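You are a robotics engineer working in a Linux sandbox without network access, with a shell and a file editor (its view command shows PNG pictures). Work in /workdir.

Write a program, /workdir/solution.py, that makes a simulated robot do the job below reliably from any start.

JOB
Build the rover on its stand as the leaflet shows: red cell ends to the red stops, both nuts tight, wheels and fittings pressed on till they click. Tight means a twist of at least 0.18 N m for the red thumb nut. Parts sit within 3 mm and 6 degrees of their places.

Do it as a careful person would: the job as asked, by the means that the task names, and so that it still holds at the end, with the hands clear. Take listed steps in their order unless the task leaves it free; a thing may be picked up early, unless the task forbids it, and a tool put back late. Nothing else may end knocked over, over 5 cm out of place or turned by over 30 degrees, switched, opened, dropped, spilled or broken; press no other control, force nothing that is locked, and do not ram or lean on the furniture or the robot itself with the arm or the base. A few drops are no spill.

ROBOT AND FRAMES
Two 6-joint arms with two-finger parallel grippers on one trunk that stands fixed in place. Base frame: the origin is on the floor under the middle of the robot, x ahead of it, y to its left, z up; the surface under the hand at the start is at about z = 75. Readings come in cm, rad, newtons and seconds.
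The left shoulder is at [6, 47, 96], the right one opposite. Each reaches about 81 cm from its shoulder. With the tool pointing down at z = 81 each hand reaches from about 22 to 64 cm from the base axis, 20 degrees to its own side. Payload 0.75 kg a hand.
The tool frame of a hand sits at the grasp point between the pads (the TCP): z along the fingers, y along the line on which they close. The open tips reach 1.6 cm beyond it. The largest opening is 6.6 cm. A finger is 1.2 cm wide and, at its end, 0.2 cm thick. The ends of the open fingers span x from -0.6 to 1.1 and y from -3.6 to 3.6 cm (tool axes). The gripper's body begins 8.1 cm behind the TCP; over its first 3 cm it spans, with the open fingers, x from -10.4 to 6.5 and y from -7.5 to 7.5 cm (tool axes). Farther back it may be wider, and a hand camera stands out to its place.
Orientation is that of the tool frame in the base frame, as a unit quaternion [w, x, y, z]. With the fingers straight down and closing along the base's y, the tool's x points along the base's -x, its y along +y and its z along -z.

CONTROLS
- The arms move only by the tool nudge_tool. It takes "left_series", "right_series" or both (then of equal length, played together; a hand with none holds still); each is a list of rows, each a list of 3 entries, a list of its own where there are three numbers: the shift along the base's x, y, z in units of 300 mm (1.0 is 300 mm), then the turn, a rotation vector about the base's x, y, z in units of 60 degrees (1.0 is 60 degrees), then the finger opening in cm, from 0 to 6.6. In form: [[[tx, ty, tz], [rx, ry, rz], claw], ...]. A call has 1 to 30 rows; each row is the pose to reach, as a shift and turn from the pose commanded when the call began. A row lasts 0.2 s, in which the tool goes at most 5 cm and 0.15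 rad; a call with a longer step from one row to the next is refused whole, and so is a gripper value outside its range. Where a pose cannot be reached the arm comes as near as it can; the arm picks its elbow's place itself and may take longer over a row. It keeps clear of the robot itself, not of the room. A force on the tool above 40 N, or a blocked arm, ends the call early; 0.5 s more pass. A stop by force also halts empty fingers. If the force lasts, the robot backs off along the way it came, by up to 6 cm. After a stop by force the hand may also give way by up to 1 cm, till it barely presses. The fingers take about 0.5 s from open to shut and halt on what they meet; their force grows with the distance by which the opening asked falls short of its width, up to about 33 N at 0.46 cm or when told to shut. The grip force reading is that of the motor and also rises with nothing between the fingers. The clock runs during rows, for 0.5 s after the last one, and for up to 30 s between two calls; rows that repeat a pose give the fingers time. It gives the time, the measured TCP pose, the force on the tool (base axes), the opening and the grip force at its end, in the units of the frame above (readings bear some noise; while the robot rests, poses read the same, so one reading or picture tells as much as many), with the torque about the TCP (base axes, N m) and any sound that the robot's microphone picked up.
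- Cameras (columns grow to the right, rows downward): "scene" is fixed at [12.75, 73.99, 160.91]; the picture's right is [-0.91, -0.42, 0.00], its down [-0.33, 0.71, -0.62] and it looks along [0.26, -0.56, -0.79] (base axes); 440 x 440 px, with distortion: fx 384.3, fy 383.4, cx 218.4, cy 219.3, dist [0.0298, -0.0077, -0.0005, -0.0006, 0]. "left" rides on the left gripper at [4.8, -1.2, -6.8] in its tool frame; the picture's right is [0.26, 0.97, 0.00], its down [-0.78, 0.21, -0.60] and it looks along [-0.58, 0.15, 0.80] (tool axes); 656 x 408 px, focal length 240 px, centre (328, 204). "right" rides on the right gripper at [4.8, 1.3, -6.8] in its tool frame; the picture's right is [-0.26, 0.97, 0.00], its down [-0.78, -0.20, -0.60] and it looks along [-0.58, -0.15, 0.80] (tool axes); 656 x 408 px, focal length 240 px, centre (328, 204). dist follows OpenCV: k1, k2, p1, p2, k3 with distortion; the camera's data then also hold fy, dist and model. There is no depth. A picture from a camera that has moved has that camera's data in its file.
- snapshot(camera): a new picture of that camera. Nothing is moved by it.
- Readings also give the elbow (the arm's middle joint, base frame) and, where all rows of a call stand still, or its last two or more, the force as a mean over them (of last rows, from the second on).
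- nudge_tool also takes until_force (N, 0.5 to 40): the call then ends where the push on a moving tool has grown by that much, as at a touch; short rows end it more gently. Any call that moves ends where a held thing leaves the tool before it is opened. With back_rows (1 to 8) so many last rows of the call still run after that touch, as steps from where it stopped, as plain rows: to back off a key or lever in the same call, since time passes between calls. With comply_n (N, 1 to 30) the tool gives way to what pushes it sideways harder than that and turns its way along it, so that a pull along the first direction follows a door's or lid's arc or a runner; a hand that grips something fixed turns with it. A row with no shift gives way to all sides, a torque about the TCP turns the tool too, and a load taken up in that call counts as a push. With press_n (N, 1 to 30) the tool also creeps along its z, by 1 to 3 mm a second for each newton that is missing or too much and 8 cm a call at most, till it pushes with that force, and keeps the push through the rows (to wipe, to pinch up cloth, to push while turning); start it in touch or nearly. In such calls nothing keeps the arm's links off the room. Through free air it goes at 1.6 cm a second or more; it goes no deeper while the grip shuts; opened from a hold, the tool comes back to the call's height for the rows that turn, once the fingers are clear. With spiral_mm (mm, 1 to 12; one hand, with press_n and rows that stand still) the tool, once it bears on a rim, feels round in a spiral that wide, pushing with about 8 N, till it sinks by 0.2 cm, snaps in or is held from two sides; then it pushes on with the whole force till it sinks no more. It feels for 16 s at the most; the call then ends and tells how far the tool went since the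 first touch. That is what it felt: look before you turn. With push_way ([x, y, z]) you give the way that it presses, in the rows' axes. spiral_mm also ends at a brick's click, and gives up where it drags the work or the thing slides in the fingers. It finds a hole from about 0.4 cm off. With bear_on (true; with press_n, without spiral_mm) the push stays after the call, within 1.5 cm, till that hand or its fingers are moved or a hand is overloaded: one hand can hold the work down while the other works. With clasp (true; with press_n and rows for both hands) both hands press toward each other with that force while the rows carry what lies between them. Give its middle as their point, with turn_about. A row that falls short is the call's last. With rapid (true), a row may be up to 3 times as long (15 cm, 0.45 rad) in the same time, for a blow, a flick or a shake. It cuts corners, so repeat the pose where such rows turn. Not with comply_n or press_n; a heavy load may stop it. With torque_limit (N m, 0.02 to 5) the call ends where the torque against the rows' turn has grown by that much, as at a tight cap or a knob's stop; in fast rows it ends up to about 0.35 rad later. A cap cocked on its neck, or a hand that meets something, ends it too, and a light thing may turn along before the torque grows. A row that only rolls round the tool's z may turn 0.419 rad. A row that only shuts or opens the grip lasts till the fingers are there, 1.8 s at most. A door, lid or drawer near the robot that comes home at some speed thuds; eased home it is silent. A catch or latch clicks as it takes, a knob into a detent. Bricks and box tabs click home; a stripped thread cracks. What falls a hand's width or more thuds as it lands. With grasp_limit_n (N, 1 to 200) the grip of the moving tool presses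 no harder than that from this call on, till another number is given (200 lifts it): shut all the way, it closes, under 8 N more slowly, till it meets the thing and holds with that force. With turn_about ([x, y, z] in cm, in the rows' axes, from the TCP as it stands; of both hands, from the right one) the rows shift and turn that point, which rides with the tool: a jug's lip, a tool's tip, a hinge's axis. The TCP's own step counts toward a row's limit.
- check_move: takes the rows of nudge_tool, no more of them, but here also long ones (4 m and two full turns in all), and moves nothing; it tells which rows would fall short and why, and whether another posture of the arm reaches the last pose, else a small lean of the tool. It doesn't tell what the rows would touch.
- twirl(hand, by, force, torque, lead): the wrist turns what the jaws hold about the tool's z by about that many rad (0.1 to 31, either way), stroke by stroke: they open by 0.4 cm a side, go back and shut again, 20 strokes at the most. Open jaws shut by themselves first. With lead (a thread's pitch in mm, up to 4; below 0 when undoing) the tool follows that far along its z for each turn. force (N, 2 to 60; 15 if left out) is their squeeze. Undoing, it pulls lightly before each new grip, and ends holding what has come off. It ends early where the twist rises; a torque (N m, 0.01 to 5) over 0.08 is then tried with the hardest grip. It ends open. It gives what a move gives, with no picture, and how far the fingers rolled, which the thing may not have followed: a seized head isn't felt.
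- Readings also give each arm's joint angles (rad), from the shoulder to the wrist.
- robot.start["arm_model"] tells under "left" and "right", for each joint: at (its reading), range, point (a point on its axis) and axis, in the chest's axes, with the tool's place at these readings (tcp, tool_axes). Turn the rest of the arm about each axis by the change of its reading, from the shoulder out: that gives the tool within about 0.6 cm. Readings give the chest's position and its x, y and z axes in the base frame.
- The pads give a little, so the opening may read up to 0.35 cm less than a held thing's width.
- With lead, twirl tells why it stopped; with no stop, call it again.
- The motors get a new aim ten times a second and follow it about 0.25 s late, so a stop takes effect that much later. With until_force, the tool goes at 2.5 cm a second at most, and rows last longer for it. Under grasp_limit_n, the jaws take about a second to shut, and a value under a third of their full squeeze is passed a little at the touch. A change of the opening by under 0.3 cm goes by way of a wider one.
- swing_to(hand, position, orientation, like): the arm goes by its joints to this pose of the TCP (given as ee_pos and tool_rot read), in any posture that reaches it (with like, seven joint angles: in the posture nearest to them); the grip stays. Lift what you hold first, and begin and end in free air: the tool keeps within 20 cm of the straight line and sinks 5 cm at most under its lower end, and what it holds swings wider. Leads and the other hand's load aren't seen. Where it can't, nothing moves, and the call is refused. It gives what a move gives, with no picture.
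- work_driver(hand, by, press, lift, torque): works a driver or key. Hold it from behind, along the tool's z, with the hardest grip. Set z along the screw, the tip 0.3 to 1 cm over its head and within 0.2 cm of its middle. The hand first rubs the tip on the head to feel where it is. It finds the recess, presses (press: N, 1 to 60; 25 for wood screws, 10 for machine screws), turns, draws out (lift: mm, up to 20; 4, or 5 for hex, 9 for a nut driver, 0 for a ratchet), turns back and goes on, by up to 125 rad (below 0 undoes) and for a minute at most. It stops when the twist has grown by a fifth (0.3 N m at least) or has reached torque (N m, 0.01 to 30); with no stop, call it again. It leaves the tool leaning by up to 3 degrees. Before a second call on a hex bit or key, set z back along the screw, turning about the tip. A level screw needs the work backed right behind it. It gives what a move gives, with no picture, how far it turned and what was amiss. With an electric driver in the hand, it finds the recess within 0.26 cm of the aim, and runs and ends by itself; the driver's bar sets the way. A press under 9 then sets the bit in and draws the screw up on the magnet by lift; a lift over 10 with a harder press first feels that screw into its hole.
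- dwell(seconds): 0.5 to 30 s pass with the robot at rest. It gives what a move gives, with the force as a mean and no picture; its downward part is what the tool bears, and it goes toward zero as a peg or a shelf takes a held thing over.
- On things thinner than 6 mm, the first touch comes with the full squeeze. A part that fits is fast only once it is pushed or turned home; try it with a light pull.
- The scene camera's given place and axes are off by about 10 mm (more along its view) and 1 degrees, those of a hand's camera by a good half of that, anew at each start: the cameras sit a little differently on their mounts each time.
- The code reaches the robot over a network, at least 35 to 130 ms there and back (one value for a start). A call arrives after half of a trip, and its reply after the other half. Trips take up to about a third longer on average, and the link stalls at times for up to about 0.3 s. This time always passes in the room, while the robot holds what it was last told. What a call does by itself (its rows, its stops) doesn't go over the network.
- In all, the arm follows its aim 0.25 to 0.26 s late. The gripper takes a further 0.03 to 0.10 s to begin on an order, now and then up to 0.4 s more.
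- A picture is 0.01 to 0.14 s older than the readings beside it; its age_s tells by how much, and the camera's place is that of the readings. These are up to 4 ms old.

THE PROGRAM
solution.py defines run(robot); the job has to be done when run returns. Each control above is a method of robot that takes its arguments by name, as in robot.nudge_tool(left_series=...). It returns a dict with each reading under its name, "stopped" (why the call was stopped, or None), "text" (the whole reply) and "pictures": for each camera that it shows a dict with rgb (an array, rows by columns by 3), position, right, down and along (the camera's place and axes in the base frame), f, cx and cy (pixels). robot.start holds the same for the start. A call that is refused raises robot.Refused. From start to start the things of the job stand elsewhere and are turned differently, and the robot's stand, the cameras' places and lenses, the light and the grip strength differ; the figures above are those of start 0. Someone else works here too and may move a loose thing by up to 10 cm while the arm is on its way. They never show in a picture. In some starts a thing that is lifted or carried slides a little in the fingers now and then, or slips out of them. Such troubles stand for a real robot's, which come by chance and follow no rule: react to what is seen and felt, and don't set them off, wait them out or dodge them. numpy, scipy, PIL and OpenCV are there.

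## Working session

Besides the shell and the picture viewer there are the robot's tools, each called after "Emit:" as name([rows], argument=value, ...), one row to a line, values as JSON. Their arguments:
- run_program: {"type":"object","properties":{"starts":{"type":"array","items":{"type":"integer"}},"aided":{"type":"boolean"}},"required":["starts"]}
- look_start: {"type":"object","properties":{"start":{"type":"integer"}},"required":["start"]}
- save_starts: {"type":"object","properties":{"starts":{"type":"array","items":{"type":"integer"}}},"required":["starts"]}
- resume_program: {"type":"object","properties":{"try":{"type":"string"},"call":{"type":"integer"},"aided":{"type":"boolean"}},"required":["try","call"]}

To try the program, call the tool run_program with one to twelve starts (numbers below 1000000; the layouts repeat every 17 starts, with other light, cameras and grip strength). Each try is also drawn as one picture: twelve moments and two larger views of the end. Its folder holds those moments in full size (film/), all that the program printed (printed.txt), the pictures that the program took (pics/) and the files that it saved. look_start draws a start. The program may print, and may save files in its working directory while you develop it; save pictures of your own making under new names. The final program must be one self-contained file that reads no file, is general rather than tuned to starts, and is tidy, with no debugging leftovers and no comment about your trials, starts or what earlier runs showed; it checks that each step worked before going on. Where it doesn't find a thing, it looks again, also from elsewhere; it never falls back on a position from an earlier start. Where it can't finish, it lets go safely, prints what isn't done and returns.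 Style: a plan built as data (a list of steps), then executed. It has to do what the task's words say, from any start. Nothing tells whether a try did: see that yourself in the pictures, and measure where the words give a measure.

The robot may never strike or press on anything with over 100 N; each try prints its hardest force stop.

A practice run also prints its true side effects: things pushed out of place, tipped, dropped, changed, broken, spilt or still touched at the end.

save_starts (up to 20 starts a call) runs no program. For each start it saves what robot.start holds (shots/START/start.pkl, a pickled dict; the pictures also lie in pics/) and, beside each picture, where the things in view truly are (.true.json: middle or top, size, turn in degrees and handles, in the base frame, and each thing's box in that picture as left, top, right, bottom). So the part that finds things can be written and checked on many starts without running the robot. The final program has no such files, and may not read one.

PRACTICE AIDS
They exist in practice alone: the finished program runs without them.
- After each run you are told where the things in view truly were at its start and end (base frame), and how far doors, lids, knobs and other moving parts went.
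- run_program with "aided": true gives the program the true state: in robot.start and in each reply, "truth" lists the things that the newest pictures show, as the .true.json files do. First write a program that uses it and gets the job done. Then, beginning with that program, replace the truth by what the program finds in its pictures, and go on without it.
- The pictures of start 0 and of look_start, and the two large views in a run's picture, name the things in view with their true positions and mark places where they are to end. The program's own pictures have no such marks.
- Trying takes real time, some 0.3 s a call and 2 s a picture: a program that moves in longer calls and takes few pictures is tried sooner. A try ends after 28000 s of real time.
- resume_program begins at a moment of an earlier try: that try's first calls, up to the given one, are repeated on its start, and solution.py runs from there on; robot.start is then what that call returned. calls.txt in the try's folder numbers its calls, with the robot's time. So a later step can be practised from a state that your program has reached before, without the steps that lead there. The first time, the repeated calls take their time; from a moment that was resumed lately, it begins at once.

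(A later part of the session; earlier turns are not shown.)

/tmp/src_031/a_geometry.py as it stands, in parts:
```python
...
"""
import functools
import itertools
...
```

```bash
cd /workdir && cat src/i_plan.py src/j_run.py
```

```text
# ---------------------------------------------------------------- building

# For each kind: how deep its seat is, how near home counts as in, how widely the seat may be felt for, and with what push.
FITS = {CHASSIS: (0.9, 0.45, 0.68, 2.5), MOTOR: (1.7, 0.35, 0.57, 3.5), CELL: (1.5, 0.35, 0.57, 3.5), BUMPER: (1.1, 0.4, 0.46, 2.5),
        DECK: (1.0, 0.35, 0.57, 3.0), NUT: (0.75, 0.8, 0.35, 2.5), SENSOR: (0.7, 0.4, 0.46, 2.5), BOARD: (0.6, 0.38, 0.35, 3.0),
        ANTENNA: (0.85, 0.4, 0.57, 2.5), LIDAR: (0.75, 0.4, 0.57, 3.5), WHEEL: (1.25, 0.4, 0.68, 4.5)}


class Seat:
    """A step of the leaflet: a kind of part, what it sits on and where, and how it holds."""

    def __init__(self, name, kind, base, where, hold):
        self.name, self.kind, self.base, self.where, self.hold = name, kind, base, where, hold
        self.depth, self.near, self.reach, self.push = FITS[kind]
        self.point = kind.pivot if kind in (MOTOR, CELL) else np.zeros(3)


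def across(x, y, z, side):
    """A pose whose z axis points to one side of the rover."""
    return shift(x, y, z) @ rot_x(-side * PI / 2)


CORNERS = {"front left": (1, 1), "front right": (1, -1), "rear left": (-1, 1), "rear right": (-1, -1)}
SEATS = [
    Seat("chassis", CHASSIS, "stand", np.eye(4), "lies"),
    *[Seat(f"{name} motor", MOTOR, "chassis", across(6.2 * a, 0.36 * b, 1.64, b), "lies") for name, (a, b) in CORNERS.items()],
    Seat("front cell", CELL, "chassis", across(2, -3.25, 1.31, 1), "lies"),
    Seat("rear cell", CELL, "chassis", across(-2, 3.25, 1.31, -1), "lies"),
    Seat("bumper", BUMPER, "chassis", shift(10.5, 0, 0.4), "snaps"),
    Seat("deck", DECK, "chassis", shift(z=3.0), "lies"),
    Seat("left nut", NUT, "deck", shift(0, 4.7, 0.3), "screws"),
    Seat("right nut", NUT, "deck", shift(0, -4.7, 0.3), "screws"),
    Seat("sensor", SENSOR, "deck", shift(8.22, 0, 0.5), "snaps"),
    Seat("board", BOARD, "deck", shift(-5.41, 0, 0.56), "snaps"),
    Seat("antenna", ANTENNA, "deck", shift(-8.21, 4.5, 0.66), "snaps"),
    Seat("scanner", LIDAR, "deck", shift(2.4, 0, 2.08), "snaps"),
    *[Seat(f"{name} wheel", WHEEL, f"{name} motor", shift(z=5.49), "snaps") for name in CORNERS],
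]

SMALL = NUT, SENSOR, BOARD, BUMPER, LIDAR
THREAD, PITCH, TIGHT = 0.5, 0.085, 0.18


def surplus(twists):
    """The latest twists read while turning a nut, less those with which it ran free."""
    return np.array(twists[-15:]) - min(np.median(twists[:12] or [0]), 0.09)


def tight(twists):
    return (surplus(twists) > 1.1 * TIGHT).sum() >= 3


class Builder(Workshop):
    """Fits the parts."""

    def __init__(self, robot):
        super().__init__(robot)
        self.parts, self.way_in, self.stand_was = {}, -UP, None

    def goal(self, seat):
        base = self.parts[seat.base].pose
        return base @ seat.where, -base[:3, 2]

    @property
    def landmark(self):
        """The topmost large part, by which the rover is seen."""
        return next(self.parts[name] for name in ("deck", "chassis", "stand") if name in self.parts)

    def goal_costs(self, seat, thing):
        """Costs and tool poses, for each arm and grip, of putting a thing on its seat."""
        where, way = self.goal(seat)
        if seat.hold != "screws":
            return self.costs(seat.kind, where, thing, (seat.depth + 0.7) * way)
        arcs = [(grip, *self.arc(arm, where, thing, grip)) for arm in self.arms.values() for grip in GRIPS[seat.kind]]
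        return (np.array([grip.cost + 5 / sweep if sweep > 0.8 else np.inf for grip, _, sweep in arcs]),
                [where @ rot_z(first) @ grip.tool for grip, first, _ in arcs])

    def choose(self, seat):
        """The part for a seat: the one that is under way, or else the nearest."""
        loose = [thing for thing in self.world.of(seat.kind) if not thing.fitted]
        shoulder = self.arms["left"].linkage.shoulder
        return min(loose, key=lambda thing: (thing.parent is None, norm(thing.middle - shoulder)), default=None)

    def rehearse(self, stand):
        """Builds the rest in thought, on a stand at some pose: for each part the costs at its seat, and how hemmed in it gets."""
        saved, parts = [(thing, thing.local, thing.fitted) for thing in self.world.things], dict(self.parts)
        now = {thing: self.costs(thing.kind, thing.pose, thing)[0].min() for thing in self.world.things if not thing.fitted}
        self.parts["stand"].local, out = stand, {}
        for seat in SEATS:
            thing = self.choose(seat)
            if seat.name not in self.parts and seat.base in self.parts and thing is not None:
                kind, where = thing.kind, thing.pose
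                above = np.concatenate([self.obstacles(without=thing) - height * UP for height in (1, 2.5, 4)])
                above = above[(np.linalg.norm(above - thing.middle, axis=1) < kind.size + 1) & (above[:, 2] > thing.middle[2])]
                roofed = len(above) > 0 and kind.hull.distance(carry(inv(where), above)).min() < 0.2
                hemmed = 10 if roofed else min(self.costs(kind, where, thing)[0].min(), 10) - min(now[thing], 10)
                costs = self.goal_costs(seat, thing)[0]
                if not kind.round:
                    costs += 6 * np.tile([np.isinf(crowding(*headroom(where @ grip.tool, grip.opening))) for grip in GRIPS[kind]], 2)
                out[thing] = costs, hemmed
                thing.local, thing.fitted, self.parts[seat.name] = self.goal(seat)[0], True, thing
        for thing, local, fitted in saved:
            thing.local, thing.fitted = local, fitted
        self.parts = parts
        return out

    def burden(self, stand):
        """How hard it would be to build on a stand at some pose."""
        return sum(max(min(costs.min(), 12) - 2.5, 0) + 0.1 * min(costs.min(), 12)
                   + max(hemmed, 0) * (0.1 if thing.kind in SMALL else 0.5)
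                   for thing, (costs, hemmed) in self.rehearse(stand).items())

    def nearer_stands(self):
        """Poses for the stand that are handier for the left arm, have room, and aren't far from where it stood."""
        was, shoulder, chart, options = self.stand_was, self.arms["left"].linkage.shoulder, self.world.chart, []
        free = chart.bare | (STAND.hull.distance(carry(inv(was), Chart.CELLS + 0.5 * UP)) < 2.5)
        for thing in self.world.things:
            if thing.kind in SMALL:
                free |= np.linalg.norm((Chart.CELLS - thing.middle)[..., :2], axis=2) < thing.kind.size + 2
        inward = unit((shoulder - was[:3, 3]) * [1, 1, 0])
        askew = wrap(2 * (np.arctan2(inward[1], inward[0]) - heading(was))) / 2
        for swing, length, angle in itertools.product((0, 30, -30, 60, -60, 90, -90), (4.0, 2.5), (20, -20, 10, -10, 0)):
            where = pose(carry(rot_z(swing * DEG), length * inward)) @ was @ rot_z(angle * DEG)
            swept = np.concatenate([carry(step, STAND.coarse) for step in between(was, where, 1.5, 0.15)])
            big = [carry(thing.pose, thing.kind.coarse) for thing in self.world.things if thing.kind not in SMALL + (STAND,)]
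            if free[chart.cell(swept)].all() and cKDTree(swept).query(np.concatenate(big))[0].min() > 1.2:
                options.append((norm((where[:3, 3] - shoulder)[:2]) + 9 * abs(abs(askew - angle * DEG) - 30 * DEG), where))
        return [where for _, where in sorted(options, key=lambda option: option[0])[:3]]

    def arrange(self):
        """Settles which way the rover will face, clears its surroundings, and draws the stand nearer if the far side needs it."""
        stand = self.parts["stand"] = self.world.of(STAND)[0]
        stand.fitted, self.stand_was = True, stand.pose if self.stand_was is None else self.stand_was
        options = [(self.burden(stand.pose @ rot_z(flip)), stand.pose, flip) for flip in (0, PI)]
        if min(option[0] for option in options) > 6:
            options += [(self.burden(where @ rot_z(flip)) + 2.5, where, flip) for where in self.nearer_stands() for flip in (0, PI)]
        _, where, flip = min(options, key=lambda option: option[0])
        stand.local, where = stand.local @ rot_z(flip), where @ rot_z(flip)
        offset = inv(stand.pose) @ where
        self.clear(where)
        if norm(offset[:3, 3]) > 0.1:
            self.draw(stand, stand.pose @ offset)

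    def clear(self, stand=None):
        """Lays aside the parts that the rover would hem in."""
        for thing, (costs, hemmed) in self.rehearse(self.parts["stand"].pose if stand is None else stand).items():
            if hemmed > 2.5 and thing.kind in (SMALL if "chassis" not in self.parts else SMALL + (WHEEL,)) and self.resting_places(thing):
                self.fetch(thing, np.minimum(costs, 12), True)

    def draw(self, stand, goal):
        """Slides the stand by its pins toward a pose, as far as it follows a gentle pull."""
        arm, grip, tool, _ = self.route(stand, self.costs(STAND, goal, stand)[0])
        rest = step_between(stand.pose, goal)
        if not self.take(stand, arm, grip, tool):
            raise Trouble("the stand has moved")
        self.holds(arm)
        goal, hold, lag, level = moved(stand.pose, rest), inv(stand.local), np.zeros(6), np.array([1, 1, 0, 0, 0, 1])
        for left in range(11, 0, -1):
            rest = step_between(stand.pose, goal) * level
            if norm(rest[:3]) < 0.3 and (abs(rest[5]) < 2.5 * DEG or left < 3) or norm(lag) > 3 or arm.gap < grip.width - 0.3:
                break
            rest *= np.repeat([min(1, 0.8 / norm(rest[:3])), min(1, 4.5 * DEG / (abs(rest[5]) + 1e-9))], 3)
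            aim = moved(stand.pose, rest) @ hold
            arm.bear(moved(aim, lag))
            lag[:2] += 0.8 * step_between(arm.pose, aim)[:2]
            stand.loosen(spread((0.1, 0.1, 0.01), (0.1, 0.1, 3)))
            self.holds(arm)
        arm.relax()
        self.let_go(arm)
        stand.loosen(spread((0.3, 0.3, 0.02), (0.1, 0.1, 3)))
        self.sight_rover()

    def sight_rover(self):
        """Measures the rover, or its bare stand, from above; seeks it if it has moved."""
        stand, arm = self.parts["stand"], self.arms["left"]
        for distance, slant, swing in ((24, 20, 0), (27, 25, 35), (27, 25, -35), (33, 20, 0)):
            tool = self.view_from(arm, self.landmark.middle, distance, slant, swing)
            if tool is not None:
                self.travel(arm, tool, WIDEST)
                view = self.look(arm)[0]
                if self.world.observe(arm, view, self.landmark, least=0.55) or self.landmark is stand and self.relocate(arm, view, stand):
                    return view
                stand.loosen(spread((0.4, 0.4, 0.1), (1, 1, 4)))
        raise Trouble("the rover isn't where it was")

    def misfit(self, seat, thing):
        """How far a thing is short of its seat, its offset across the way in, and by what angle it is turned."""
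        where, way = self.goal(seat)
        where = nearest_spin(where, thing.pose) if seat.kind.round else where
        offset = carry(thing.pose, seat.point) - carry(where, seat.point)
        return -offset @ way, offset - way * (offset @ way), norm(step_between(where, thing.pose)[3:])

    def short_of(self, arm, seat, distance, aside=0):
        """The tool's pose at which the held thing is some distance short of its seat."""
        where, way = self.goal(seat)
        return pose(aside - distance * way) @ self.hand_for(arm, where, arm.pose)

    def approach(self, arm, seat):
        """Carries the held thing to near its seat, after a look past it if it hides the rover from there."""
        base = self.landmark
        k = list(self.arms.values()).index(arm) * len(GRIPS[seat.kind]) + GRIPS[seat.kind].index(arm.grip)
        cost, tool = (entries[k] for entries in self.goal_costs(seat, arm.held))
        if np.isinf(cost):
            raise Trouble("the hand has no room at the seat")
        before = pose(-(seat.depth + 0.7) * self.goal(seat)[1])
        for hidden in (self.in_sight(arm, before @ tool, base) < 0.2, True):
            if hidden:
                self.peek(arm, before @ tool, base)
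            self.travel(arm, self.within_reach(arm, shift(z=2.2) @ before @ self.hand_for(arm, self.goal(seat)[0], tool)))
            if self.check_hold(arm, base)[1] or hidden:
                break
        arm.line(self.short_of(arm, seat, seat.depth + 0.7), stride=0.8)
        self.check_hold(arm, base)

    def enter(self, arm, seat):
        """Leads the held thing into its seat by short steps, rubbing it round where it sticks; tells if it went in."""
        thing, base, way = arm.held, self.landmark, self.goal(seat)[1]
        arm.line(self.short_of(arm, seat, seat.depth + 0.3), stride=0.6)
        self.check_hold(arm, base)
        arm.settle(self.short_of(arm, seat, seat.depth + 0.25), 0.07, way, carry(thing.local, seat.point))
        short, aside, radius = self.misfit(seat, thing)[0], 0, 0
        while radius < seat.reach:
            if radius:
                self.rub(arm, seat, self.short_of(arm, seat, short, aside), radius)
            else:
                arm.bear(self.short_of(arm, seat, max(short - 0.5, -0.15), aside))
            if arm.clicked:
                return True
            self.check_hold(arm, base)
            was, (short, offset, angle) = short, self.misfit(seat, thing)
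            stuck, inside = was - short < 0.13, short < seat.depth - 0.2
            if angle > 5 * DEG or inside and norm(offset) > seat.reach:
                return False
            aside = offset if radius and inside and not stuck else aside
            if seat.hold == "snaps" and short < seat.near:
                return self.press_home(arm, seat, aside)
            if short < (seat.near if stuck and radius else 0.15):
                return True
            radius = radius + 0.11 if stuck else 0
        return False

    def rub(self, arm, seat, middle, radius):
        """Slides the held thing once round a circle, under a light push."""
        way, first = self.goal(seat)[1], self.parts[seat.base].pose[:3, 0]
        circle = [pose(turn(angle * way) @ first * radius) @ middle for angle in np.linspace(0, 2 * PI, 13)]
        arm.bear(*circle, push=seat.push * (1 + 1.3 * radius) * way)

    def press_home(self, arm, seat, aside):
        """Presses harder by small steps till the part clicks."""
        home, way = self.short_of(arm, seat, 0, aside), self.goal(seat)[1]
        for beyond in np.arange(0.1, 1.6, 0.12):
            if arm.clicked or arm.miss(home) @ way < -0.4:
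                break
            arm.bear(pose(beyond * way) @ home)
        return arm.clicked

    def insert(self, arm, seat):
        """Brings the held thing home; it is drawn out and tried anew if it doesn't go in or is heard to pop out."""
        thing, self.way_in = arm.held, self.goal(seat)[1]
        for _ in range(4):
            arm.heard = ""
            if self.enter(arm, seat):
                if seat.hold == "snaps":
                    arm.jaws(arm.grip.opening)
                if seat.hold != "snaps" or arm.clicked:
                    self.way_in = -UP
                    return
                arm.relax()
                arm.jaws(0)
            arm.line(pose((self.misfit(seat, thing)[0] - seat.depth - 0.6) * self.way_in) @ arm.pose, stride=0.5)
            self.check_hold(arm, self.landmark)
        raise Trouble(f"the {seat.name} doesn't go in")

    def arc(self, arm, where, nut, grip):
        """The longest clockwise turn that a grip can give a nut at some pose: its first angle and its sweep."""
        obstacles, pitch = self.obstacles(where[:3, 3], nut), 6 * DEG
        obstacles = obstacles[np.linalg.norm(obstacles - where[:3, 3], axis=1) < 25]
        tools = np.array([where @ rot_z(-k * pitch) @ grip.tool for k in range(60)])
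        joints = arm.tool.joints_for(tools)
        good = np.isfinite(strain(joints)) & (np.abs(joints - np.roll(joints, 1, 0)).max(1) < 0.4)
        good &= [ok and np.isfinite(crowding(*clearance(tool, grip.opening, obstacles))) for tool, ok in zip(tools, good)]
        runs = [np.argmin(np.r_[np.roll(good, -k), False]) for k in range(60)]
        return -np.argmax(runs) * pitch, max(max(runs) - 1, 0) * pitch

    def roll(self, arm, axis, hold, first, last, push=None):
        """Turns the hand about the z axis of a pose, from one angle to another."""
        angles = np.linspace(first, last, int(abs(last - first) / 0.13) + 2)[1:]
        stopped = arm.follow(arm.postures([axis @ rot_z(angle) @ hold for angle in angles]), push and -push * UP)
        if stopped and not (push and "left the tool" in stopped and arm.gap > 2):
            raise Trouble(f"the {arm.side} arm stopped: {stopped}")

    def reach_nut(self, seat):
        """Brings an open hand round a nut that is on its stud."""
        nut, count = self.parts[seat.name], len(GRIPS[NUT])
        costs, tools = self.goal_costs(seat, nut)
        k = (costs + self.shunned[NUT]).argmin()
        if np.isinf(costs[k]):
            raise Trouble("no hand can turn the nut")
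        arm, self.last_grip = list(self.arms.values())[k // count], (NUT, k)
        arm.grip = GRIPS[NUT][k % count]
        self.travel(arm, self.within_reach(arm, self.grip_pose(nut, arm.grip, tools[k]) @ shift(z=-4)), arm.grip.opening)
        self.look(arm, self.landmark, nut)
        arm.line(self.grip_pose(nut, arm.grip, tools[k]), stride=0.7)
        return arm

    def screw(self, seat):
        """Runs a nut down its stud stroke by stroke, till the twist, less the arm's own friction, is well past tight."""
        nut, deck, twists = self.parts[seat.name], self.parts[seat.base], []
        arm = self.holder(nut) or self.reach_nut(seat)
        height = THREAD if arm.held is nut else np.clip(self.misfit(seat, nut)[0], 0, THREAD)
        hold = inv(nearest_spin(inv(arm.pose) @ nut.pose, inv(arm.grip.tool)))
        angle = heading(inv(self.goal(seat)[0]) @ arm.pose @ inv(hold))
        while not tight(twists):
            first, sweep = self.arc(arm, self.goal(seat)[0], nut, arm.grip)
            angle = first - sweep / 2 + wrap(angle - first + sweep / 2)
            if arm.held is None:
                axis, hold = self.goal(seat)[0] @ shift(z=height), arm.grip.tool
                self.roll(arm, axis, hold, angle, first)
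                arm.settle(axis @ rot_z(first) @ hold, 0.12)
                arm.jaws(0)
                angle = first
            end = first - sweep
            while angle > end + 0.02 and not tight(twists):
                step = min(angle - end, 0.1 if (surplus(twists)[-4:] > 0.09).any() else 0.8)
                height = max(0, height - PITCH * step / (2 * PI))
                self.roll(arm, self.goal(seat)[0] @ shift(z=height), hold, angle, angle - step, 1.5)
                angle -= step
                twists.append(arm.torque[2])
            arm.jaws(arm.grip.opening)
            if arm.held is not None:
                nut.attach(deck, spread(0.1, 2))
                arm.held = None
            nut.reset(deck, seat.where @ shift(z=height), spread((0.05, 0.05, 0.12), 1))
            view = self.look(arm, deck)[0]
            if not self.world.observe(arm, view, nut, least=0.3):
                raise Trouble("the nut isn't seen on its stud")
            if len(twists) > 110 and not tight(twists):
                raise Trouble("the nut doesn't get tight")
        arm.line(self.within_reach(arm, arm.pose @ shift(z=-4.5)))
        nut.confine(nearest_spin(self.goal(seat)[0], nut.pose), spread(0.05, 0.5))

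    def seated(self, arm, seat, thing):
        """Looks, from a second place if need be, whether a part that was let go sits in its seat."""
        leeway = 0.45 if seat.kind is CHASSIS else 0.28
        for number in range(2):
            view = self.look(arm)[0] if number == 0 else self.sight_rover()
            arm = arm if number == 0 else self.arms["left"]
            if number == 0:
                self.world.observe(arm, view, self.landmark, least=0.48)
            seen = self.world.observe(arm, view, thing, least=0.4)
            short, aside, angle = self.misfit(seat, thing)
            if seen and max(abs(short), norm(aside)) < leeway and angle < 5 * DEG:
                return True
            thing.loosen(spread(0.15, 2))
        return False

    def mount(self, seat):
        """Puts a part on its seat; a nut stays in the fingers, on the tip of its stud."""
        if seat.name in self.parts:
            return
        if self.choose(seat) is None:
            self.seek(seat.kind)
        thing, base = self.choose(seat), self.parts[seat.base]
        if thing is None:
            raise Trouble(f"no {seat.kind.name} is to be found")
        costs = self.goal_costs(seat, thing)[0]
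        offers = np.tile([grip is OFFER for grip in GRIPS[seat.kind]], 2)
        onward = np.repeat(costs.reshape(2, -1).min(1)[::-1] + 1, len(GRIPS[seat.kind]))
        arm = self.holder(thing) or self.fetch(thing, np.where(offers, onward, costs))
        if arm.grip is OFFER:
            arm = self.hand_over(arm, np.where(offers, np.inf, costs))
        self.approach(arm, seat)
        self.insert(arm, seat)
        if seat.hold == "lies":
            arm.relax()
        else:
            thing.fitted, self.parts[seat.name] = True, thing
        if seat.hold != "screws":
            self.let_go(arm, base)
            seated = self.seated(arm, seat, thing)
            thing.fitted, self.parts[seat.name] = seated if seat.hold == "lies" else arm.clicked, thing
            if not thing.fitted:
                del self.parts[seat.name]
                raise Trouble(f"the {seat.name} doesn't sit right")
            where = self.goal(seat)[0]
            thing.confine(nearest_spin(where, thing.pose) if seat.kind.round else where, spread((0.06, 0.06, 0.03), 0.5))

    def regroup(self, put_back):
        """Brings both hands into free air after some trouble; what one holds is kept or put back."""
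        if self.last_grip is not None:
            self.shunned[self.last_grip[0]][self.last_grip[1]] += 1
        way, self.way_in, self.last_grip = self.way_in, -UP, None
        for arm in self.arms.values():
            thing = arm.held
            arm.relax()
            self.check_grip(arm)
            if thing is not None and thing.fitted:
                self.let_go(arm, None if thing.kind is STAND else self.landmark)
            elif thing is not None:
                if arm.pose[2, 3] < TABLE + 14:
                    arm.line(self.within_reach(arm, pose(-2 * way) @ arm.pose))
                if put_back and thing.kind is not ANTENNA:
                    self.set_down(arm, thing.taken_from)
            elif arm.pose[2, 3] < TABLE + 14:
                arm.jaws(max(arm.gap, arm.grip.opening if arm.grip else 0))
                arm.line(self.within_reach(arm, arm.pose @ shift(z=-4)))
        if "stand" in self.parts and all(arm.held is None for arm in self.arms.values()):
            self.sight_rover()

    def inspect(self):
        """Looks the finished rover over and names the parts that are seen out of place."""
        view = self.sight_rover()
        for seat in SEATS[9:]:
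            thing = self.parts[seat.name]
            seen = self.world.observe(self.arms["left"], view, thing, spread(0.1, 1.5), 0.35)
            short, aside, angle = self.misfit(seat, thing)
            if seen is False or np.hypot(short, norm(aside)) > 0.3 or angle > 6 * DEG:
                print(f"the {seat.name} may not sit right")

    def park(self):
        for arm in self.arms.values():
            if arm.held is not None:
                self.set_down(arm, arm.held.taken_from)
            arm.go(plan_way(arm, PARKED[arm.side], self.obstacles()))


# ---------------------------------------------------------------- the plan

def steps(seats):
    """The steps that fit some parts: what each is called, what does it, and with what."""
    out = []
    for seat in seats:
        out.append((f"fit the {seat.name}", Builder.mount, [seat]))
        if seat.hold == "screws":
            out.append((f"tighten the {seat.name}", Builder.screw, [seat]))
    return out


PLAN = [
    ("find the kit", Builder.survey, []),
    ("make room round the stand", Builder.arrange, []),
    *steps(SEATS[:7]),
    ("make room round the chassis", Builder.clear, []),
    *steps(SEATS[7:]),
    ("look the rover over", Builder.inspect, []),
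]
ATTEMPTS = 6


def attempt(builder, name, action, arguments):
    """Does something; tells if it went without trouble."""
    try:
        action(builder, *arguments)
        return True
    except (Trouble, builder.robot.Refused) as trouble:
        print(f"{name}: {trouble}")
        return False


def carry_out(builder, step):
    """Does a step, regrouping and trying anew after trouble; tells if it is done."""
    for number in range(ATTEMPTS):
        if attempt(builder, *step):
            return True
        any(attempt(builder, "regroup", Builder.regroup, [number > 0]) for _ in range(3))
    return False


def run(robot):
    builder = Builder(robot)
    left = list(itertools.dropwhile(functools.partial(carry_out, builder), PLAN))
    carry_out(builder, ("park the hands", Builder.park, []))
    print("not done: " + ", ".join(name for name, _, _ in left) if left else "the rover is built")
```

```bash
cd /workdir && cat src/h_skills.py
```

```text
# ---------------------------------------------------------------- looking, taking and setting down

PARKED = {"left": pose((30, 52, 104)) @ DOWN, "right": pose((30, -48, 104)) @ DOWN}

# Places (x, y), headings and leans from which each hand looks the table over.
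SURVEY = {"left": ((41, 46, 0, -8), (33, 62, 0, -8), (31, 30, -10, -8), (45, 27, -15, 0), (33, 10, -20, -8)),
          "right": ((44, -4, 25, -5), (42, -16, 10, -8), (31, -14, 10, -8), (53, -22, 10, 12))}


class Workshop:
    """Both arms and the world: finds things, takes them and carries them."""

    def __init__(self, robot):
        self.robot, self.world = robot, World()
        self.arms = {side: Arm(robot, self.world.filter, side) for side in ("left", "right")}
        self.slots, self.last_grip = [], None
        self.outlooks = collections.deque([(27, 10, 0), (24, 25, 50), (24, 25, -50), (34, 15, 0), (18, 10, 0)])
        self.shunned = {kind: np.zeros(2 * len(GRIPS[kind])) for kind in KIT}

    def holder(self, thing):
        return next((arm for arm in self.arms.values() if arm.held is thing), None)

    def obstacles(self, near=None, without=None):
        """Points on all that isn't held; close together around some place."""
        out = [self.world.chart.easel, np.zeros((1, 3))]
        for thing in self.world.things:
            if thing is not without and not self.holder(thing):
                out.append(carry(thing.pose, thing.kind.coarse))
                if near is not None and norm(thing.middle - near) < thing.kind.size + 7:
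                    fine = carry(thing.pose, thing.kind.fine)
                    out.append(fine[np.linalg.norm(fine - near, axis=1) < 7])
        return np.concatenate(out)

    def travel(self, arm, target, opening=None):
        """Takes a hand to a pose by a clear way, after getting the other one out of the way."""
        for other in self.arms.values():
            if other is not arm and other.held is None and min(norm((other.pose - end)[:2, 3]) for end in (target, arm.pose)) < 36 \
                    and norm((other.pose - PARKED[other.side])[:3, 3]) > 5:
                other.go(plan_way(other, PARKED[other.side], self.obstacles()))
        path = plan_way(arm, target, self.obstacles())
        arm.claw = arm.claw if opening is None else opening
        arm.go(path)

    def look(self, arm, *first):
        """Takes a picture and measures some things in it; returns it with what came of each."""
        view = arm.snapshot()
        if arm.held is None and arm.gap > 6.4 and arm.calibrations < 5:
            arm.calibrations += arm.calibrate(view) > 0.62
        return view, *[self.world.observe(arm, view, thing) for thing in first]

    def view_from(self, arm, point, distance, slant=10, swing=0):
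        """A reachable tool pose from which the camera has a point in its free middle field."""
        away = point - arm.linkage.shoulder
        for lean in range(slant, 70, 6):
            tool = rot_z(np.arctan2(away[1], away[0]) + swing * DEG) @ rot_y((16 - lean) * DEG) @ DOWN
            sight = tool[:3, :3] @ unit([-0.3, -0.13 * arm.linkage.sign, 1])
            tool[:3, 3] = point - distance * sight - tool[:3, :3] @ arm.lens.local[:3, 3]
            if strain(arm.tool.joints_for(tool)) < 2:
                return tool
        return None

    def sweep(self, arm, tool, kinds, every_rest=False):
        """Looks from a pose: measures the known things and seeks some kinds."""
        self.travel(arm, self.within_reach(arm, tool), WIDEST)
        view = self.look(arm)[0]
        for kind in sorted(KIT, key=lambda kind: (kind.count > 1 and arm.side == "right" and not self.linked(), KIT.index(kind))):
            unseen = [thing for thing in self.world.of(kind) if not self.world.observe(arm, view, thing)]
            if kind.count > 1 and arm.side == "right" and not self.linked():
                continue
            if kind in kinds or any(exposure(view, kind, thing.pose)[2] > 0.5 for thing in unseen):
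                self.world.discover(arm, view, kind, range(len(kind.rests) if every_rest else 1))
        arm.aim(view)
        self.world.chart.add(view)

    def linked(self):
        """Whether it is known how the two arms stand to each other."""
        left, right = self.arms.values()
        return np.trace(right.tool.doubt(left.tool, np.array([45, 0, TABLE]))[1][:2, :2]) < 1.0

    def lacking(self, credit=0.0):
        return [kind for kind in KIT if sum(thing.credit > credit for thing in self.world.of(kind)) < kind.count]

    def survey(self):
        """Finds the whole kit."""
        for side, views in SURVEY.items():
            arm = self.arms[side]
            for stand in self.world.of(STAND)[:1] * (side == "right"):
                for distance in (30, 36, 42):
                    tool = self.view_from(arm, stand.middle, distance, 30)
                    if tool is not None and not self.linked():
                        self.sweep(arm, tool, [])
            for x, y, yaw, lean in views:
                self.sweep(arm, pose((x, y, 98)) @ rot_z(yaw * DEG) @ rot_y(-lean * DEG) @ DOWN, self.lacking(1.6))
        self.world.chart.find_easel()
        for kind in self.lacking():
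            self.seek(kind)
        if not self.world.of(STAND):
            raise Trouble("the stand isn't to be found")
        for kind in KIT:
            for thing in sorted(self.world.of(kind), key=lambda thing: -thing.credit)[kind.count:]:
                self.world.things.remove(thing)

    def look_at(self, point, distance, slant=10, swing=0):
        """The nearest free arm that can look at a point, and the tool's pose for that."""
        for arm in sorted(self.arms.values(), key=lambda arm: norm(arm.linkage.shoulder - point)):
            tool = self.view_from(arm, point, distance, slant, swing)
            if tool is not None and arm.held is None and min(*clearance(tool, WIDEST, self.obstacles()), *headroom(tool, WIDEST)) > 1.9:
                return arm, tool
        return None

    def seek(self, kind):
        """Looks for missing things: closely where a picture hinted at one, then all over the table."""
        hints = sorted((hint for hint in self.world.hints if hint[1] is kind), key=lambda hint: -hint[0])
        places = []
        for _, _, where in hints:
            middle = carry(where, kind.middle)
            if not self.world.overlapping(kind, where) and all(norm(middle - place) > 5 for place in places):
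                places.append(middle)
        views = [(place, 19 + kind.size, 25, 0) for place in places[:4]]
        views += [(np.array([x, y, TABLE]), 28, 20, swing) for swing in (0, 40) for x in (58, 36)
                  for y in ((-30, -12, 6, 24, 42, 60, 76) if x > 40 else (76, 60, 42, 24, 6, -12, -30))]
        for view in views:
            found = self.look_at(*view) if kind in self.lacking() else None
            if found:
                self.sweep(*found, [kind], True)

    def relocate(self, arm, view, thing):
        """Seeks a thing near where it was, lying in any way; tells if it was found."""
        kind, was = thing.kind, thing.middle
        for other in self.world.things:
            if other is not thing and other.seen_in is not view and norm(other.middle - was) < 22:
                self.world.observe(arm, view, other)
        found = self.world.candidates(arm, view, kind, range(len(kind.rests)),
                                      lambda cells: np.linalg.norm((cells - was)[:, :2], axis=1) < 16, thing)
        for candidate in found:
            if candidate.quality > 0.76 and not any(other.seen_in is view for other in self.world.overlapping(kind, candidate.found.pose)):
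                self.world.adopt(arm, view, thing, candidate, True)
                return True
        return False

    def recover(self, thing):
        """Finds a thing that isn't where it was, looking from several places."""
        was = thing.middle * [1, 1, 0] + TABLE * UP
        for _ in range(len(self.outlooks)):
            found = self.look_at(was, *self.outlooks[0])
            self.outlooks.rotate(-1)
            if found:
                self.travel(*found, WIDEST)
                arm, view = found[0], self.look(found[0])[0]
                if not thing.lost and self.world.observe(arm, view, thing, least=0.7) or self.relocate(arm, view, thing):
                    thing.lost = False
                    return
        self.world.things.remove(thing)
        self.seek(thing.kind)
        raise Trouble(f"the {thing.kind.name} isn't where it was")

    def costs(self, kind, where, without, run_up=None):
        """Costs and tool poses, for each arm and grip, of holding a thing at some pose."""
        middle = carry(where, kind.middle)
        obstacles = self.obstacles(middle, without)
        obstacles = obstacles[np.linalg.norm(obstacles - middle, axis=1) < 30]
        found = [hand_poses(arm, kind, where, obstacles, run_up) for arm in self.arms.values()]
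        costs, tools = np.concatenate([costs for costs, _ in found]), [tool for _, tools in found for tool in tools]
        for k, tool in enumerate(tools):
            if tool is not None and headroom(tool, WIDEST)[1] < 2.6:
                costs[k] += self.world.chart.grazing(tool, WIDEST)
        return costs + self.shunned[kind], tools

    def bare_spots(self, thing):
        """A few places with room for a thing, away from the stand and handy for the left arm."""
        cells, room = Chart.CELLS, self.world.chart.room()
        for other in self.world.things:
            if other is not thing:
                reach = 15.5 if other.kind is STAND else min(other.kind.size, 6)
                room = np.minimum(room, np.linalg.norm((cells - other.middle)[..., :2], axis=2) - reach)
        away = np.linalg.norm((cells - self.arms["left"].linkage.shoulder)[..., :2], axis=2)
        merit = np.where((room > 0.7 * thing.kind.size + 1) & (cells[..., 0] > 28), np.minimum(room, 6) - np.abs(away - 42) / 5, -np.inf)
        spots = []
        while len(spots) < 5 and merit.max() > -2:
            spots.append(cells.reshape(-1, 3)[merit.argmax()] + 0.2 * UP)
            merit[np.linalg.norm(cells - spots[-1], axis=2) < 8] = -np.inf
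        return spots

    def resting_places(self, thing):
        """Poses in which a thing could be set down; what can roll goes only between the tray's ridges."""
        kind, obstacles, out = thing.kind, self.obstacles(without=thing), []
        rest = kind.rests[kind is ANTENNA]
        rolls = kind.round and abs(rest[2, 2]) < 0.5
        options = []
        for spot, yaw in self.slots + [(spot, 0) for spot in self.bare_spots(thing) if not rolls]:
            if rolls:
                options += [(spot, yaw - np.arctan2(rest[1, 2], rest[0, 2]) + k * PI) for k in range(2)]
            else:
                options += [(spot, k * PI / 6) for k in range(1 if kind.round else 12)]
        for spot, yaw in options:
            where = pose(spot) @ rot_z(yaw) @ pose(-carry(rest, kind.pivot) * [1, 1, 0]) @ rest
            near = obstacles[np.linalg.norm(obstacles - spot, axis=1) < kind.size + 4]
            if not len(near) or kind.hull.distance(carry(inv(where), near)).min() > 1.0:
                out.append(where)
        return out

    def route(self, thing, goal_costs, aside=False):
        """The first leg of the cheapest way to a goal: arm, grip, tool pose, and where to set the thing down, if at all."""
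        kind = thing.kind
        costs, tools = self.costs(kind, thing.pose, thing)
        total, relay = costs + goal_costs + (np.inf if aside else 0), None
        if total.min() > 6.5 and thing.parent is None:
            stand = self.world.of(STAND)[0]
            places = [where for where in self.resting_places(thing) if not aside or norm(where[:2, 3] - stand.middle[:2]) > 18]
            if places:
                table = np.array([self.costs(kind, where, thing)[0] for where in places])
                onward = (table + goal_costs).min(1)
                for _ in range(2):
                    onward = np.minimum(onward, (table + (table + onward[:, None]).min(0) + 2.5).min(1))
                sums = costs + table + onward[:, None] + 2
                if sums.min() < total.min():
                    place = sums.min(1).argmin()
                    total, relay = sums[place], places[place]
        if np.isinf(total.min()):
            thing.lost = thing.parent is None and not thing.fitted
            raise Trouble(f"no grip takes the {kind.name} to its place")
        k, count = total.argmin(), len(GRIPS[kind])
        self.last_grip = kind, k
        return list(self.arms.values())[k // count], GRIPS[kind][k % count], tools[k], relay

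    def take(self, thing, arm, grip, tool):
        """Grips a thing; tells False if a closer look shows that it lies otherwise than planned for."""
        kind, planned = thing.kind, thing.pose
        for back, opening in ((7, WIDEST), (kind.size / 3 + 1.8, max(grip.opening, min(WIDEST, grip.width + 2.5)))):
            aim = self.stand_off(arm, self.grip_pose(thing, grip, tool), back)
            if back == 7:
                self.travel(arm, aim, opening)
            else:
                arm.claw = opening
                arm.line(aim)
            view, seen = self.look(arm, thing)
            if thing.parent is not None:
                if not seen and not self.world.observe(arm, view, thing, spread(0.3, 3), 0.45):
                    raise Trouble(f"the {kind.name} isn't seen")
            elif back == 7 and seen:
                self.world.check_ends(arm, view, thing)
            elif not (seen or self.relocate(arm, view, thing) or self.world.observe(arm, view, thing, least=0.45)):
                self.recover(thing)
                return False
            axes = [2] if kind.round else [0, 1, 2]
            if norm(carry(planned, kind.middle) - thing.middle) > 2.5 or (planned[:3, axes] * thing.pose[:3, axes]).sum(0).min() < 0.985:
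                return False
        aim = self.grip_pose(thing, grip, tool)
        arm.claw = grip.opening
        near = aim @ shift(z=-min(back, 2.0))
        arm.line(near)
        arm.settle(near, 0.12, aim[:3, 2])
        arm.line(aim, stride=0.7)
        arm.settle(aim, 0.14)
        self.note_spot(thing)
        arm.jaws(0)
        if abs(arm.gap - grip.width + 0.12) > 0.45:
            arm.jaws(grip.opening)
            arm.line(aim @ shift(z=-4))
            thing.loosen(spread(0.5, 8))
            raise Trouble(f"the fingers missed the {kind.name}")
        thing.attach(arm.tool, spread(0.15, 3))
        arm.held, arm.grip, arm.heard = thing, grip, ""
        return True

    def stand_off(self, arm, tool, back):
        """A pose some way back along the fingers, raised till the hand's body has room."""
        obstacles = self.obstacles()
        poses = [self.within_reach(arm, shift(z=rise) @ tool @ shift(z=-back)) for rise in (0, 1, 2, 3.5, 5)]
        needed = min(1.8, clearance(tool, WIDEST, obstacles)[1])
        return next((out for out in poses if clearance(out, WIDEST, obstacles)[1] >= needed - 0.2), poses[0])

    def lift(self, arm, height=3.5):
        arm.line(self.within_reach(arm, shift(z=height) @ arm.pose))

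    @staticmethod
    def grip_pose(thing, grip, like):
        """The tool's pose for a grip, turned about a round thing's axis so as to be like another pose."""
        if not thing.kind.round:
            return thing.pose @ grip.tool
        return nearest_spin(thing.pose, like @ inv(grip.tool)) @ grip.tool

    @staticmethod
    def within_reach(arm, tool):
        """A pose, drawn toward the shoulder as far as the arm needs."""
        inward = unit((arm.linkage.shoulder - tool[:3, 3]) * [1, 1, 0])
        for _ in range(12):
            if arm.tool.joints_for(tool)[2] + arm.tool.offsets[2] > CRANK + 0.22:
                break
            tool = pose(0.4 * inward) @ tool
        return tool

    def note_spot(self, thing):
        """Remembers where a thing is taken from, and the slot or the bare floor that it leaves."""
        kind, where, chart = thing.kind, thing.pose, self.world.chart
        if thing.taken_from is None and kind in (MOTOR, CELL, WHEEL) and abs(where[2, 2]) < 0.2:
            self.slots.append((np.r_[carry(where, kind.pivot)[:2], TABLE + 0.45], np.arctan2(where[1, 2], where[0, 2])))
        if thing.taken_from is None and kind is CHASSIS:
            chart.bare[chart.cell(carry(where, kind.fine * 0.9))] = True
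        if thing.parent is None:
            thing.taken_from = where

    def holds(self, arm, view=None):
        """Measures the held thing anew, as it may have slid; tells if it was seen."""
        view = view or self.look(arm)[0]
        return any(self.world.observe(arm, view, arm.held, spread(*slack), least)
                   for slack, least in (((0.05, 1), 0.55), ((0.3, 7), 0.55), ((0.6, 14), 0.6), ((0.05, 1), 0.3)))

    @staticmethod
    def check_grip(arm):
        """Notes a thing that has slipped out as lost, somewhere under the hand."""
        thing = arm.held
        if thing is not None and arm.gap < 0.5 * arm.grip.width - 0.1:
            thing.attach(None, spread(0.1, 2))
            arm.held = None
            if not thing.fitted:
                thing.local[2, 3] -= thing.middle[2] - TABLE - 1
                thing.lost = True
            raise Trouble(f"the {thing.kind.name} slipped out")

    def check_hold(self, arm, *others):
        """Measures the held thing and some others; tells which of these were seen."""
        self.check_grip(arm)
        view = self.look(arm)[0]
        seen = [self.world.observe(arm, view, other, least=0.45) for other in others]
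        if not self.holds(arm, view):
            raise Trouble(f"the {arm.held.kind.name} isn't seen in the fingers")
        return view, *seen

    def in_sight(self, arm, tool, thing):
        """What share of a thing the camera would show from a tool pose, past the hand and its load."""
        lens = Lens(tool @ arm.lens.local, middle=(328, 204), shape=(408, 656))
        lens.blockers = placed(fingers(arm.gap) + knuckles(arm.gap), tool)
        load = [] if arm.held is None else placed(arm.held.kind.solids, tool @ arm.held.local)
        return exposure(lens, thing.kind, thing.pose, load)[2] * np.isfinite(strain(arm.tool.joints_for(tool)))

    def peek(self, arm, over, base):
        """Measures a thing that the load would hide from a pose by looking past the load."""
        obstacles = self.obstacles()
        tree, options = cKDTree(obstacles), []
        for aside, k in itertools.product((7, 11, 15, 19), range(8)):
            tool = pose(aside * rot_z(k * PI / 4)[:3, 0] + 3 * UP) @ over
            if way_room(arm, [arm.tool.joints_for(tool)], obstacles, tree)[0] > 1.5:
                options.append((min(self.in_sight(arm, tool, base), 0.8) - 0.015 * aside, tool))
        if options:
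            self.travel(arm, max(options, key=lambda option: option[0])[1])
        if not options or not self.check_hold(arm, base)[1]:
            raise Trouble(f"the {base.kind.name} isn't seen")

    def let_go(self, arm, parent=None):
        """Opens the fingers and draws the hand back."""
        thing = arm.held
        arm.jaws(arm.grip.opening)
        thing.attach(parent, spread(0.1, 2))
        arm.held = None
        arm.line(self.stand_off(arm, arm.pose, 4.5))

    def set_down(self, arm, where):
        """Lays the held thing down; from a little higher if it can't be seen how that sits in the fingers."""
        thing, k = arm.held, GRIPS[arm.held.kind].index(arm.grip)
        tool = hand_poses(arm, thing.kind, where, self.obstacles(carry(where, thing.kind.middle)))[1][k]
        tool = self.hand_for(arm, where, arm.pose) if tool is None else tool
        self.travel(arm, self.within_reach(arm, shift(z=3) @ tool))
        self.check_grip(arm)
        sure = self.holds(arm)
        arm.line(shift(z=1.2) @ self.hand_for(arm, where, tool))
        arm.settle(shift(z=1.2) @ self.hand_for(arm, where, tool), 0.1 if thing.kind is ANTENNA else 0.25, UP)
        arm.bear(shift(z=-0.2 if sure else 0.4) @ self.hand_for(arm, where, tool))
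        self.let_go(arm)
        thing.loosen(spread(0.2, 3))
        thing.lost = not sure

    @staticmethod
    def hand_for(arm, where, like):
        """The tool's pose that gives the held thing some pose."""
        thing = arm.held
        return (nearest_spin(where, like @ thing.local) if thing.kind.round else where) @ inv(thing.local)

    def hand_over(self, giver, goal_costs):
        """Holds the antenna out between the arms till the other hand has it; returns that hand."""
        thing, sign, hand = giver.held, giver.linkage.sign, Thing(self.world.filter, HAND)
        where = pose((36, 0, 90)) @ rot_z(sign * 75 * DEG - np.arctan2(*giver.grip.tool[1::-1, 2]))
        self.travel(giver, where @ giver.grip.tool)
        self.check_hold(giver)
        hand.reset(giver.tool, np.eye(4), spread(0.01, 0.1))
        self.world.things.append(hand)
        try:
            mine = np.repeat([arm is giver for arm in self.arms.values()], len(GRIPS[thing.kind]))
            arm, grip, tool, _ = self.route(thing, np.where(mine, np.inf, goal_costs))
            if not self.take(thing, arm, grip, tool):
                raise Trouble(f"the {thing.kind.name} has shifted in the fingers")
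        finally:
            self.world.things.remove(hand)
        giver.held = None
        giver.jaws(3)
        giver.line(giver.pose @ shift(z=-9))
        return arm

    def fetch(self, thing, goal_costs, aside=False):
        """Gets a thing into a hand that suits a goal, setting it down and taking it anew where need be; or lays it aside."""
        for _ in range(9):
            if thing.lost:
                self.recover(thing)
            arm, grip, tool, relay = self.route(thing, goal_costs, aside)
            if self.take(thing, arm, grip, tool):
                self.lift(arm)
                if relay is not None:
                    self.set_down(arm, relay)
                if relay is None or aside:
                    return arm
        raise Trouble(f"the {thing.kind.name} couldn't be taken")
```

```bash
cd /workdir && sed -i 's/^import functools$/import collections\nimport functools/' src/a_geometry.py && sed -n 30,255p src/a_geometry.py | grep -n -A8 "def between" ; cat dev/hooks.py; cat dev/lg.sh
```

```text
64:def between(a, b, stride, twist):
65-    """Poses on the straight way from a to b, with b but without a."""
66-    step = step_between(a, b)
67-    count = int(max(norm(step[:3]) / stride, norm(step[3:]) / twist)) + 1
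68-    return np.array([moved(a, step * (k + 1) / count) for k in range(count)])
69-
70-
71-def turn_onto(a, b):
72-    """The smallest rotation that takes direction a to direction b."""


# ================= development hooks =================
import pickle, sys, os, time, traceback, base64, zlib
np.set_printoptions(precision=2, suppress=True, linewidth=200)
DEV = dict(calls=0, log=open('log.txt', 'w'), pics=[], t0=time.time(), time=0)
def say(*a):
    print('[%d %.0fs]' % (DEV['calls'], DEV['time']), *a, file=DEV['log'], flush=True)
class Spy:
    def __init__(s, r): s.r = r; s.start = r.start; s.Refused = r.Refused
    def __getattr__(s, k):
        def call(**kw):
            out = getattr(s.r, k)(**kw); DEV['calls'] += 1; DEV['time'] = out.get('time_s', DEV['time']); DEV['reply'] = out
            extra = [l for l in out['text'].splitlines() if not l.startswith(('time_s', 'left_', 'right_', 'chest', 'left joints allow', 'right joints allow', 'Picture', 'picture'))][:4] if k != 'snapshot' or out.get('heard') else []
            if out.get('stopped') or extra: say('   !', k, out.get('stopped'), extra)
            with open('replies.pkl', 'ab') as f: pickle.dump((DEV['calls'], k, kw, {a: b for a, b in out.items() if a != 'pictures'}), f)
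            return out
        return call
def wrap_method(cls, name, after):
    old = getattr(cls, name)
    def new(self, *a, **k):
        out = old(self, *a, **k); after(self, out, *a, **k); return out
    setattr(cls, name, new)
_obs = World.observe
def observe(self, eye, view, thing, *a, **k):
    before = inv(eye.pose) @ thing.pose; self.last = None; out = _obs(self, eye, view, thing, *a, **k)
    if self.last is not None:
        d = step_between(before, inv(eye.pose) @ thing.pose); f, q, share = self.last
        DEV['pics'].append((DEV['calls'], thing.kind.name, out, inv(view.camera) @ f.pose, eye.side))
        if not DEV.get('quiet'): say('  see', thing.kind.name, out, 'q%.2f sh%.2f n%d' % (q, share, f.count), 'd', d[:3], (d[3:] / DEG).round(1))
    return out
World.observe = observe
def _snap(self, view):
    with open('views.pkl', 'ab') as f: pickle.dump((DEV['calls'], self.side, cv2.imencode('.png', view.rgb.clip(0, 255).astype(np.uint8))[1], view.camera, self.pose, self.gap), f)
wrap_method(Arm, 'snapshot', _snap)
wrap_method(Arm, 'jaws', lambda s, o, *a, **k: say('  jaws', s.side, a, 'gap', s.gap))
def _settle(s, o, target, tol, along=None, point=TIP): say('  settled', s.miss(target, point), (step_between(s.pose, target)[3:] / DEG).round(1), 'F', s.force)
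wrap_method(Arm, 'settle', _settle)
wrap_method(Workshop, 'route', lambda s, o, t, *g: say('route', t.kind.name, t.middle, o[0].side, 'grip', GRIPS[t.kind].index(o[1]), 'lean %.0f' % np.degrees(np.arccos(-o[2][2, 2])), 'relay', None if o[3] is None else o[3][:3, 3]))
wrap_method(Workshop, 'relocate', lambda s, o, a, v, t: say('relocate', t.kind.name, o, t.middle))
class Pickler(pickle.Pickler):
    def persistent_id(s, o):
        if isinstance(o, Kind): return ('kind', o.name)
        if isinstance(o, Grip): return ('grip', [(k.name, G.index(o)) for k, G in GRIPS.items() if o in G][0])
        if isinstance(o, (Spy, View)): return ('robot' if isinstance(o, Spy) else 'none', 0)
        if isinstance(o, type) and globals().get(o.__name__) is o and o.__module__ == Kind.__module__: return ('class', o.__name__)
class Unpickler(pickle.Unpickler):
    def persistent_load(s, p):
        kinds = {k.name: k for k in globals().values() if isinstance(k, Kind)}
        return {'kind': lambda: kinds[p[1]], 'grip': lambda: GRIPS[kinds[p[1][0]]][p[1][1]], 'robot': lambda: DEV.get('robot'), 'none': lambda: None, 'class': lambda: globals()[p[1]]}[p[0]]()
def save_state(b, tag=''):
    b.world.last = None
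    with open('state_%d.pkl' % DEV['calls'], 'wb') as f: Pickler(f).dump(b)
    say('STATE', tag)
def begin(robot):
    DEV['robot'] = Spy(robot)
    if RESUME is None: return Builder(DEV['robot'])
    import io
    DEV['calls'] = RESUME[0]
    b = Unpickler(io.BytesIO(zlib.decompress(base64.b64decode(RESUME[1])))).load()
    b.shunned = {k: v if len(v) == 2 * len(GRIPS[k]) else np.zeros(2 * len(GRIPS[k])) for k, v in b.shunned.items()}
    return b
def finish():
    pickle.dump(DEV['pics'], open('fits.pkl', 'wb')); say('END real %.0fs' % (time.time() - DEV['t0']))
def things(b):
    say('things', '; '.join('%s %.1f %s' % (t.kind.name, t.credit, t.middle.round(1)) for t in b.world.things))
def rel(b, seat, thing):
    where, way = b.goal(seat); now = nearest_spin(thing.pose, where) if thing.kind.round else thing.pose
    base = b.parts[seat.base].pose; d = step_between(inv(base) @ where, inv(base) @ now)
    return 'off seat %s %s' % (base[:3, :3].T @ (thing.middle - carry(where, thing.kind.middle)), (d[3:] / DEG).round(1))
def _bear(s, o, target, *a, **k): say('  bore' if not a else '  rubbed %.2f' % (norm((target - a[5])[:3, 3]) / 2), s.miss(target), (step_between(s.pose, target)[3:] / DEG).round(1), 'F', s.force, 'gap', s.gap)
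wrap_method(Arm, 'bear', _bear)
wrap_method(Builder, 'misfit', lambda s, o, seat, thing: say('  misfit %.2f %.2f %.1f' % (o[0], norm(o[1]), o[2] / DEG), rel(s, seat, thing)))
wrap_method(Builder, 'enter', lambda s, o, arm, seat: say('enter', o))
wrap_method(Builder, 'roll', lambda s, o, arm, axis, hold, a, b, push=None: say('  roll %.0f twist %.2f' % ((b - a) / DEG, arm.torque[2]), (inv(axis) @ arm.pose @ inv(hold))[:3, 3]))
wrap_method(Builder, 'press_home', lambda s, o, *a: say('press_home', o))
wrap_method(Builder, 'burden', lambda s, o, st: say('burden %.1f' % o, st[:2, 3], '%.0f' % (heading(st) / DEG)))
wrap_method(Builder, 'rehearse', lambda s, o, st: say('  rehearse', '; '.join('%s g%.1f h%.1f' % (t.kind.name, c.min(), h) for t, (c, h) in o.items() if c.min() > 3 or h > 1)))
wrap_method(Builder, 'draw', lambda s, o, st, step: say('drawn', step_between(st.pose, step), step_between(s.stand_was, nearest_spin(st.pose, s.stand_was))[:3], '%.0f' % (wrap(2 * (heading(st.pose) - heading(s.stand_was))) / 2 / DEG)))
wrap_method(Builder, 'seated', lambda s, o, arm, seat, t: say('SEATED', seat.name, o, rel(s, seat, t)))
#!/bin/bash
# condensed log of a run
grep -v 'settled\|see .* True\|jaws\|bore\|roll\|misfit\|enter.*True\|STATE\|SEATED.*True\|press_home True\|  rehearse\|things' $(ls /workdir/runs/$1/log.txt /tmp/$1/log.txt 2>/dev/null) | cut -c1-${2:-200}
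```

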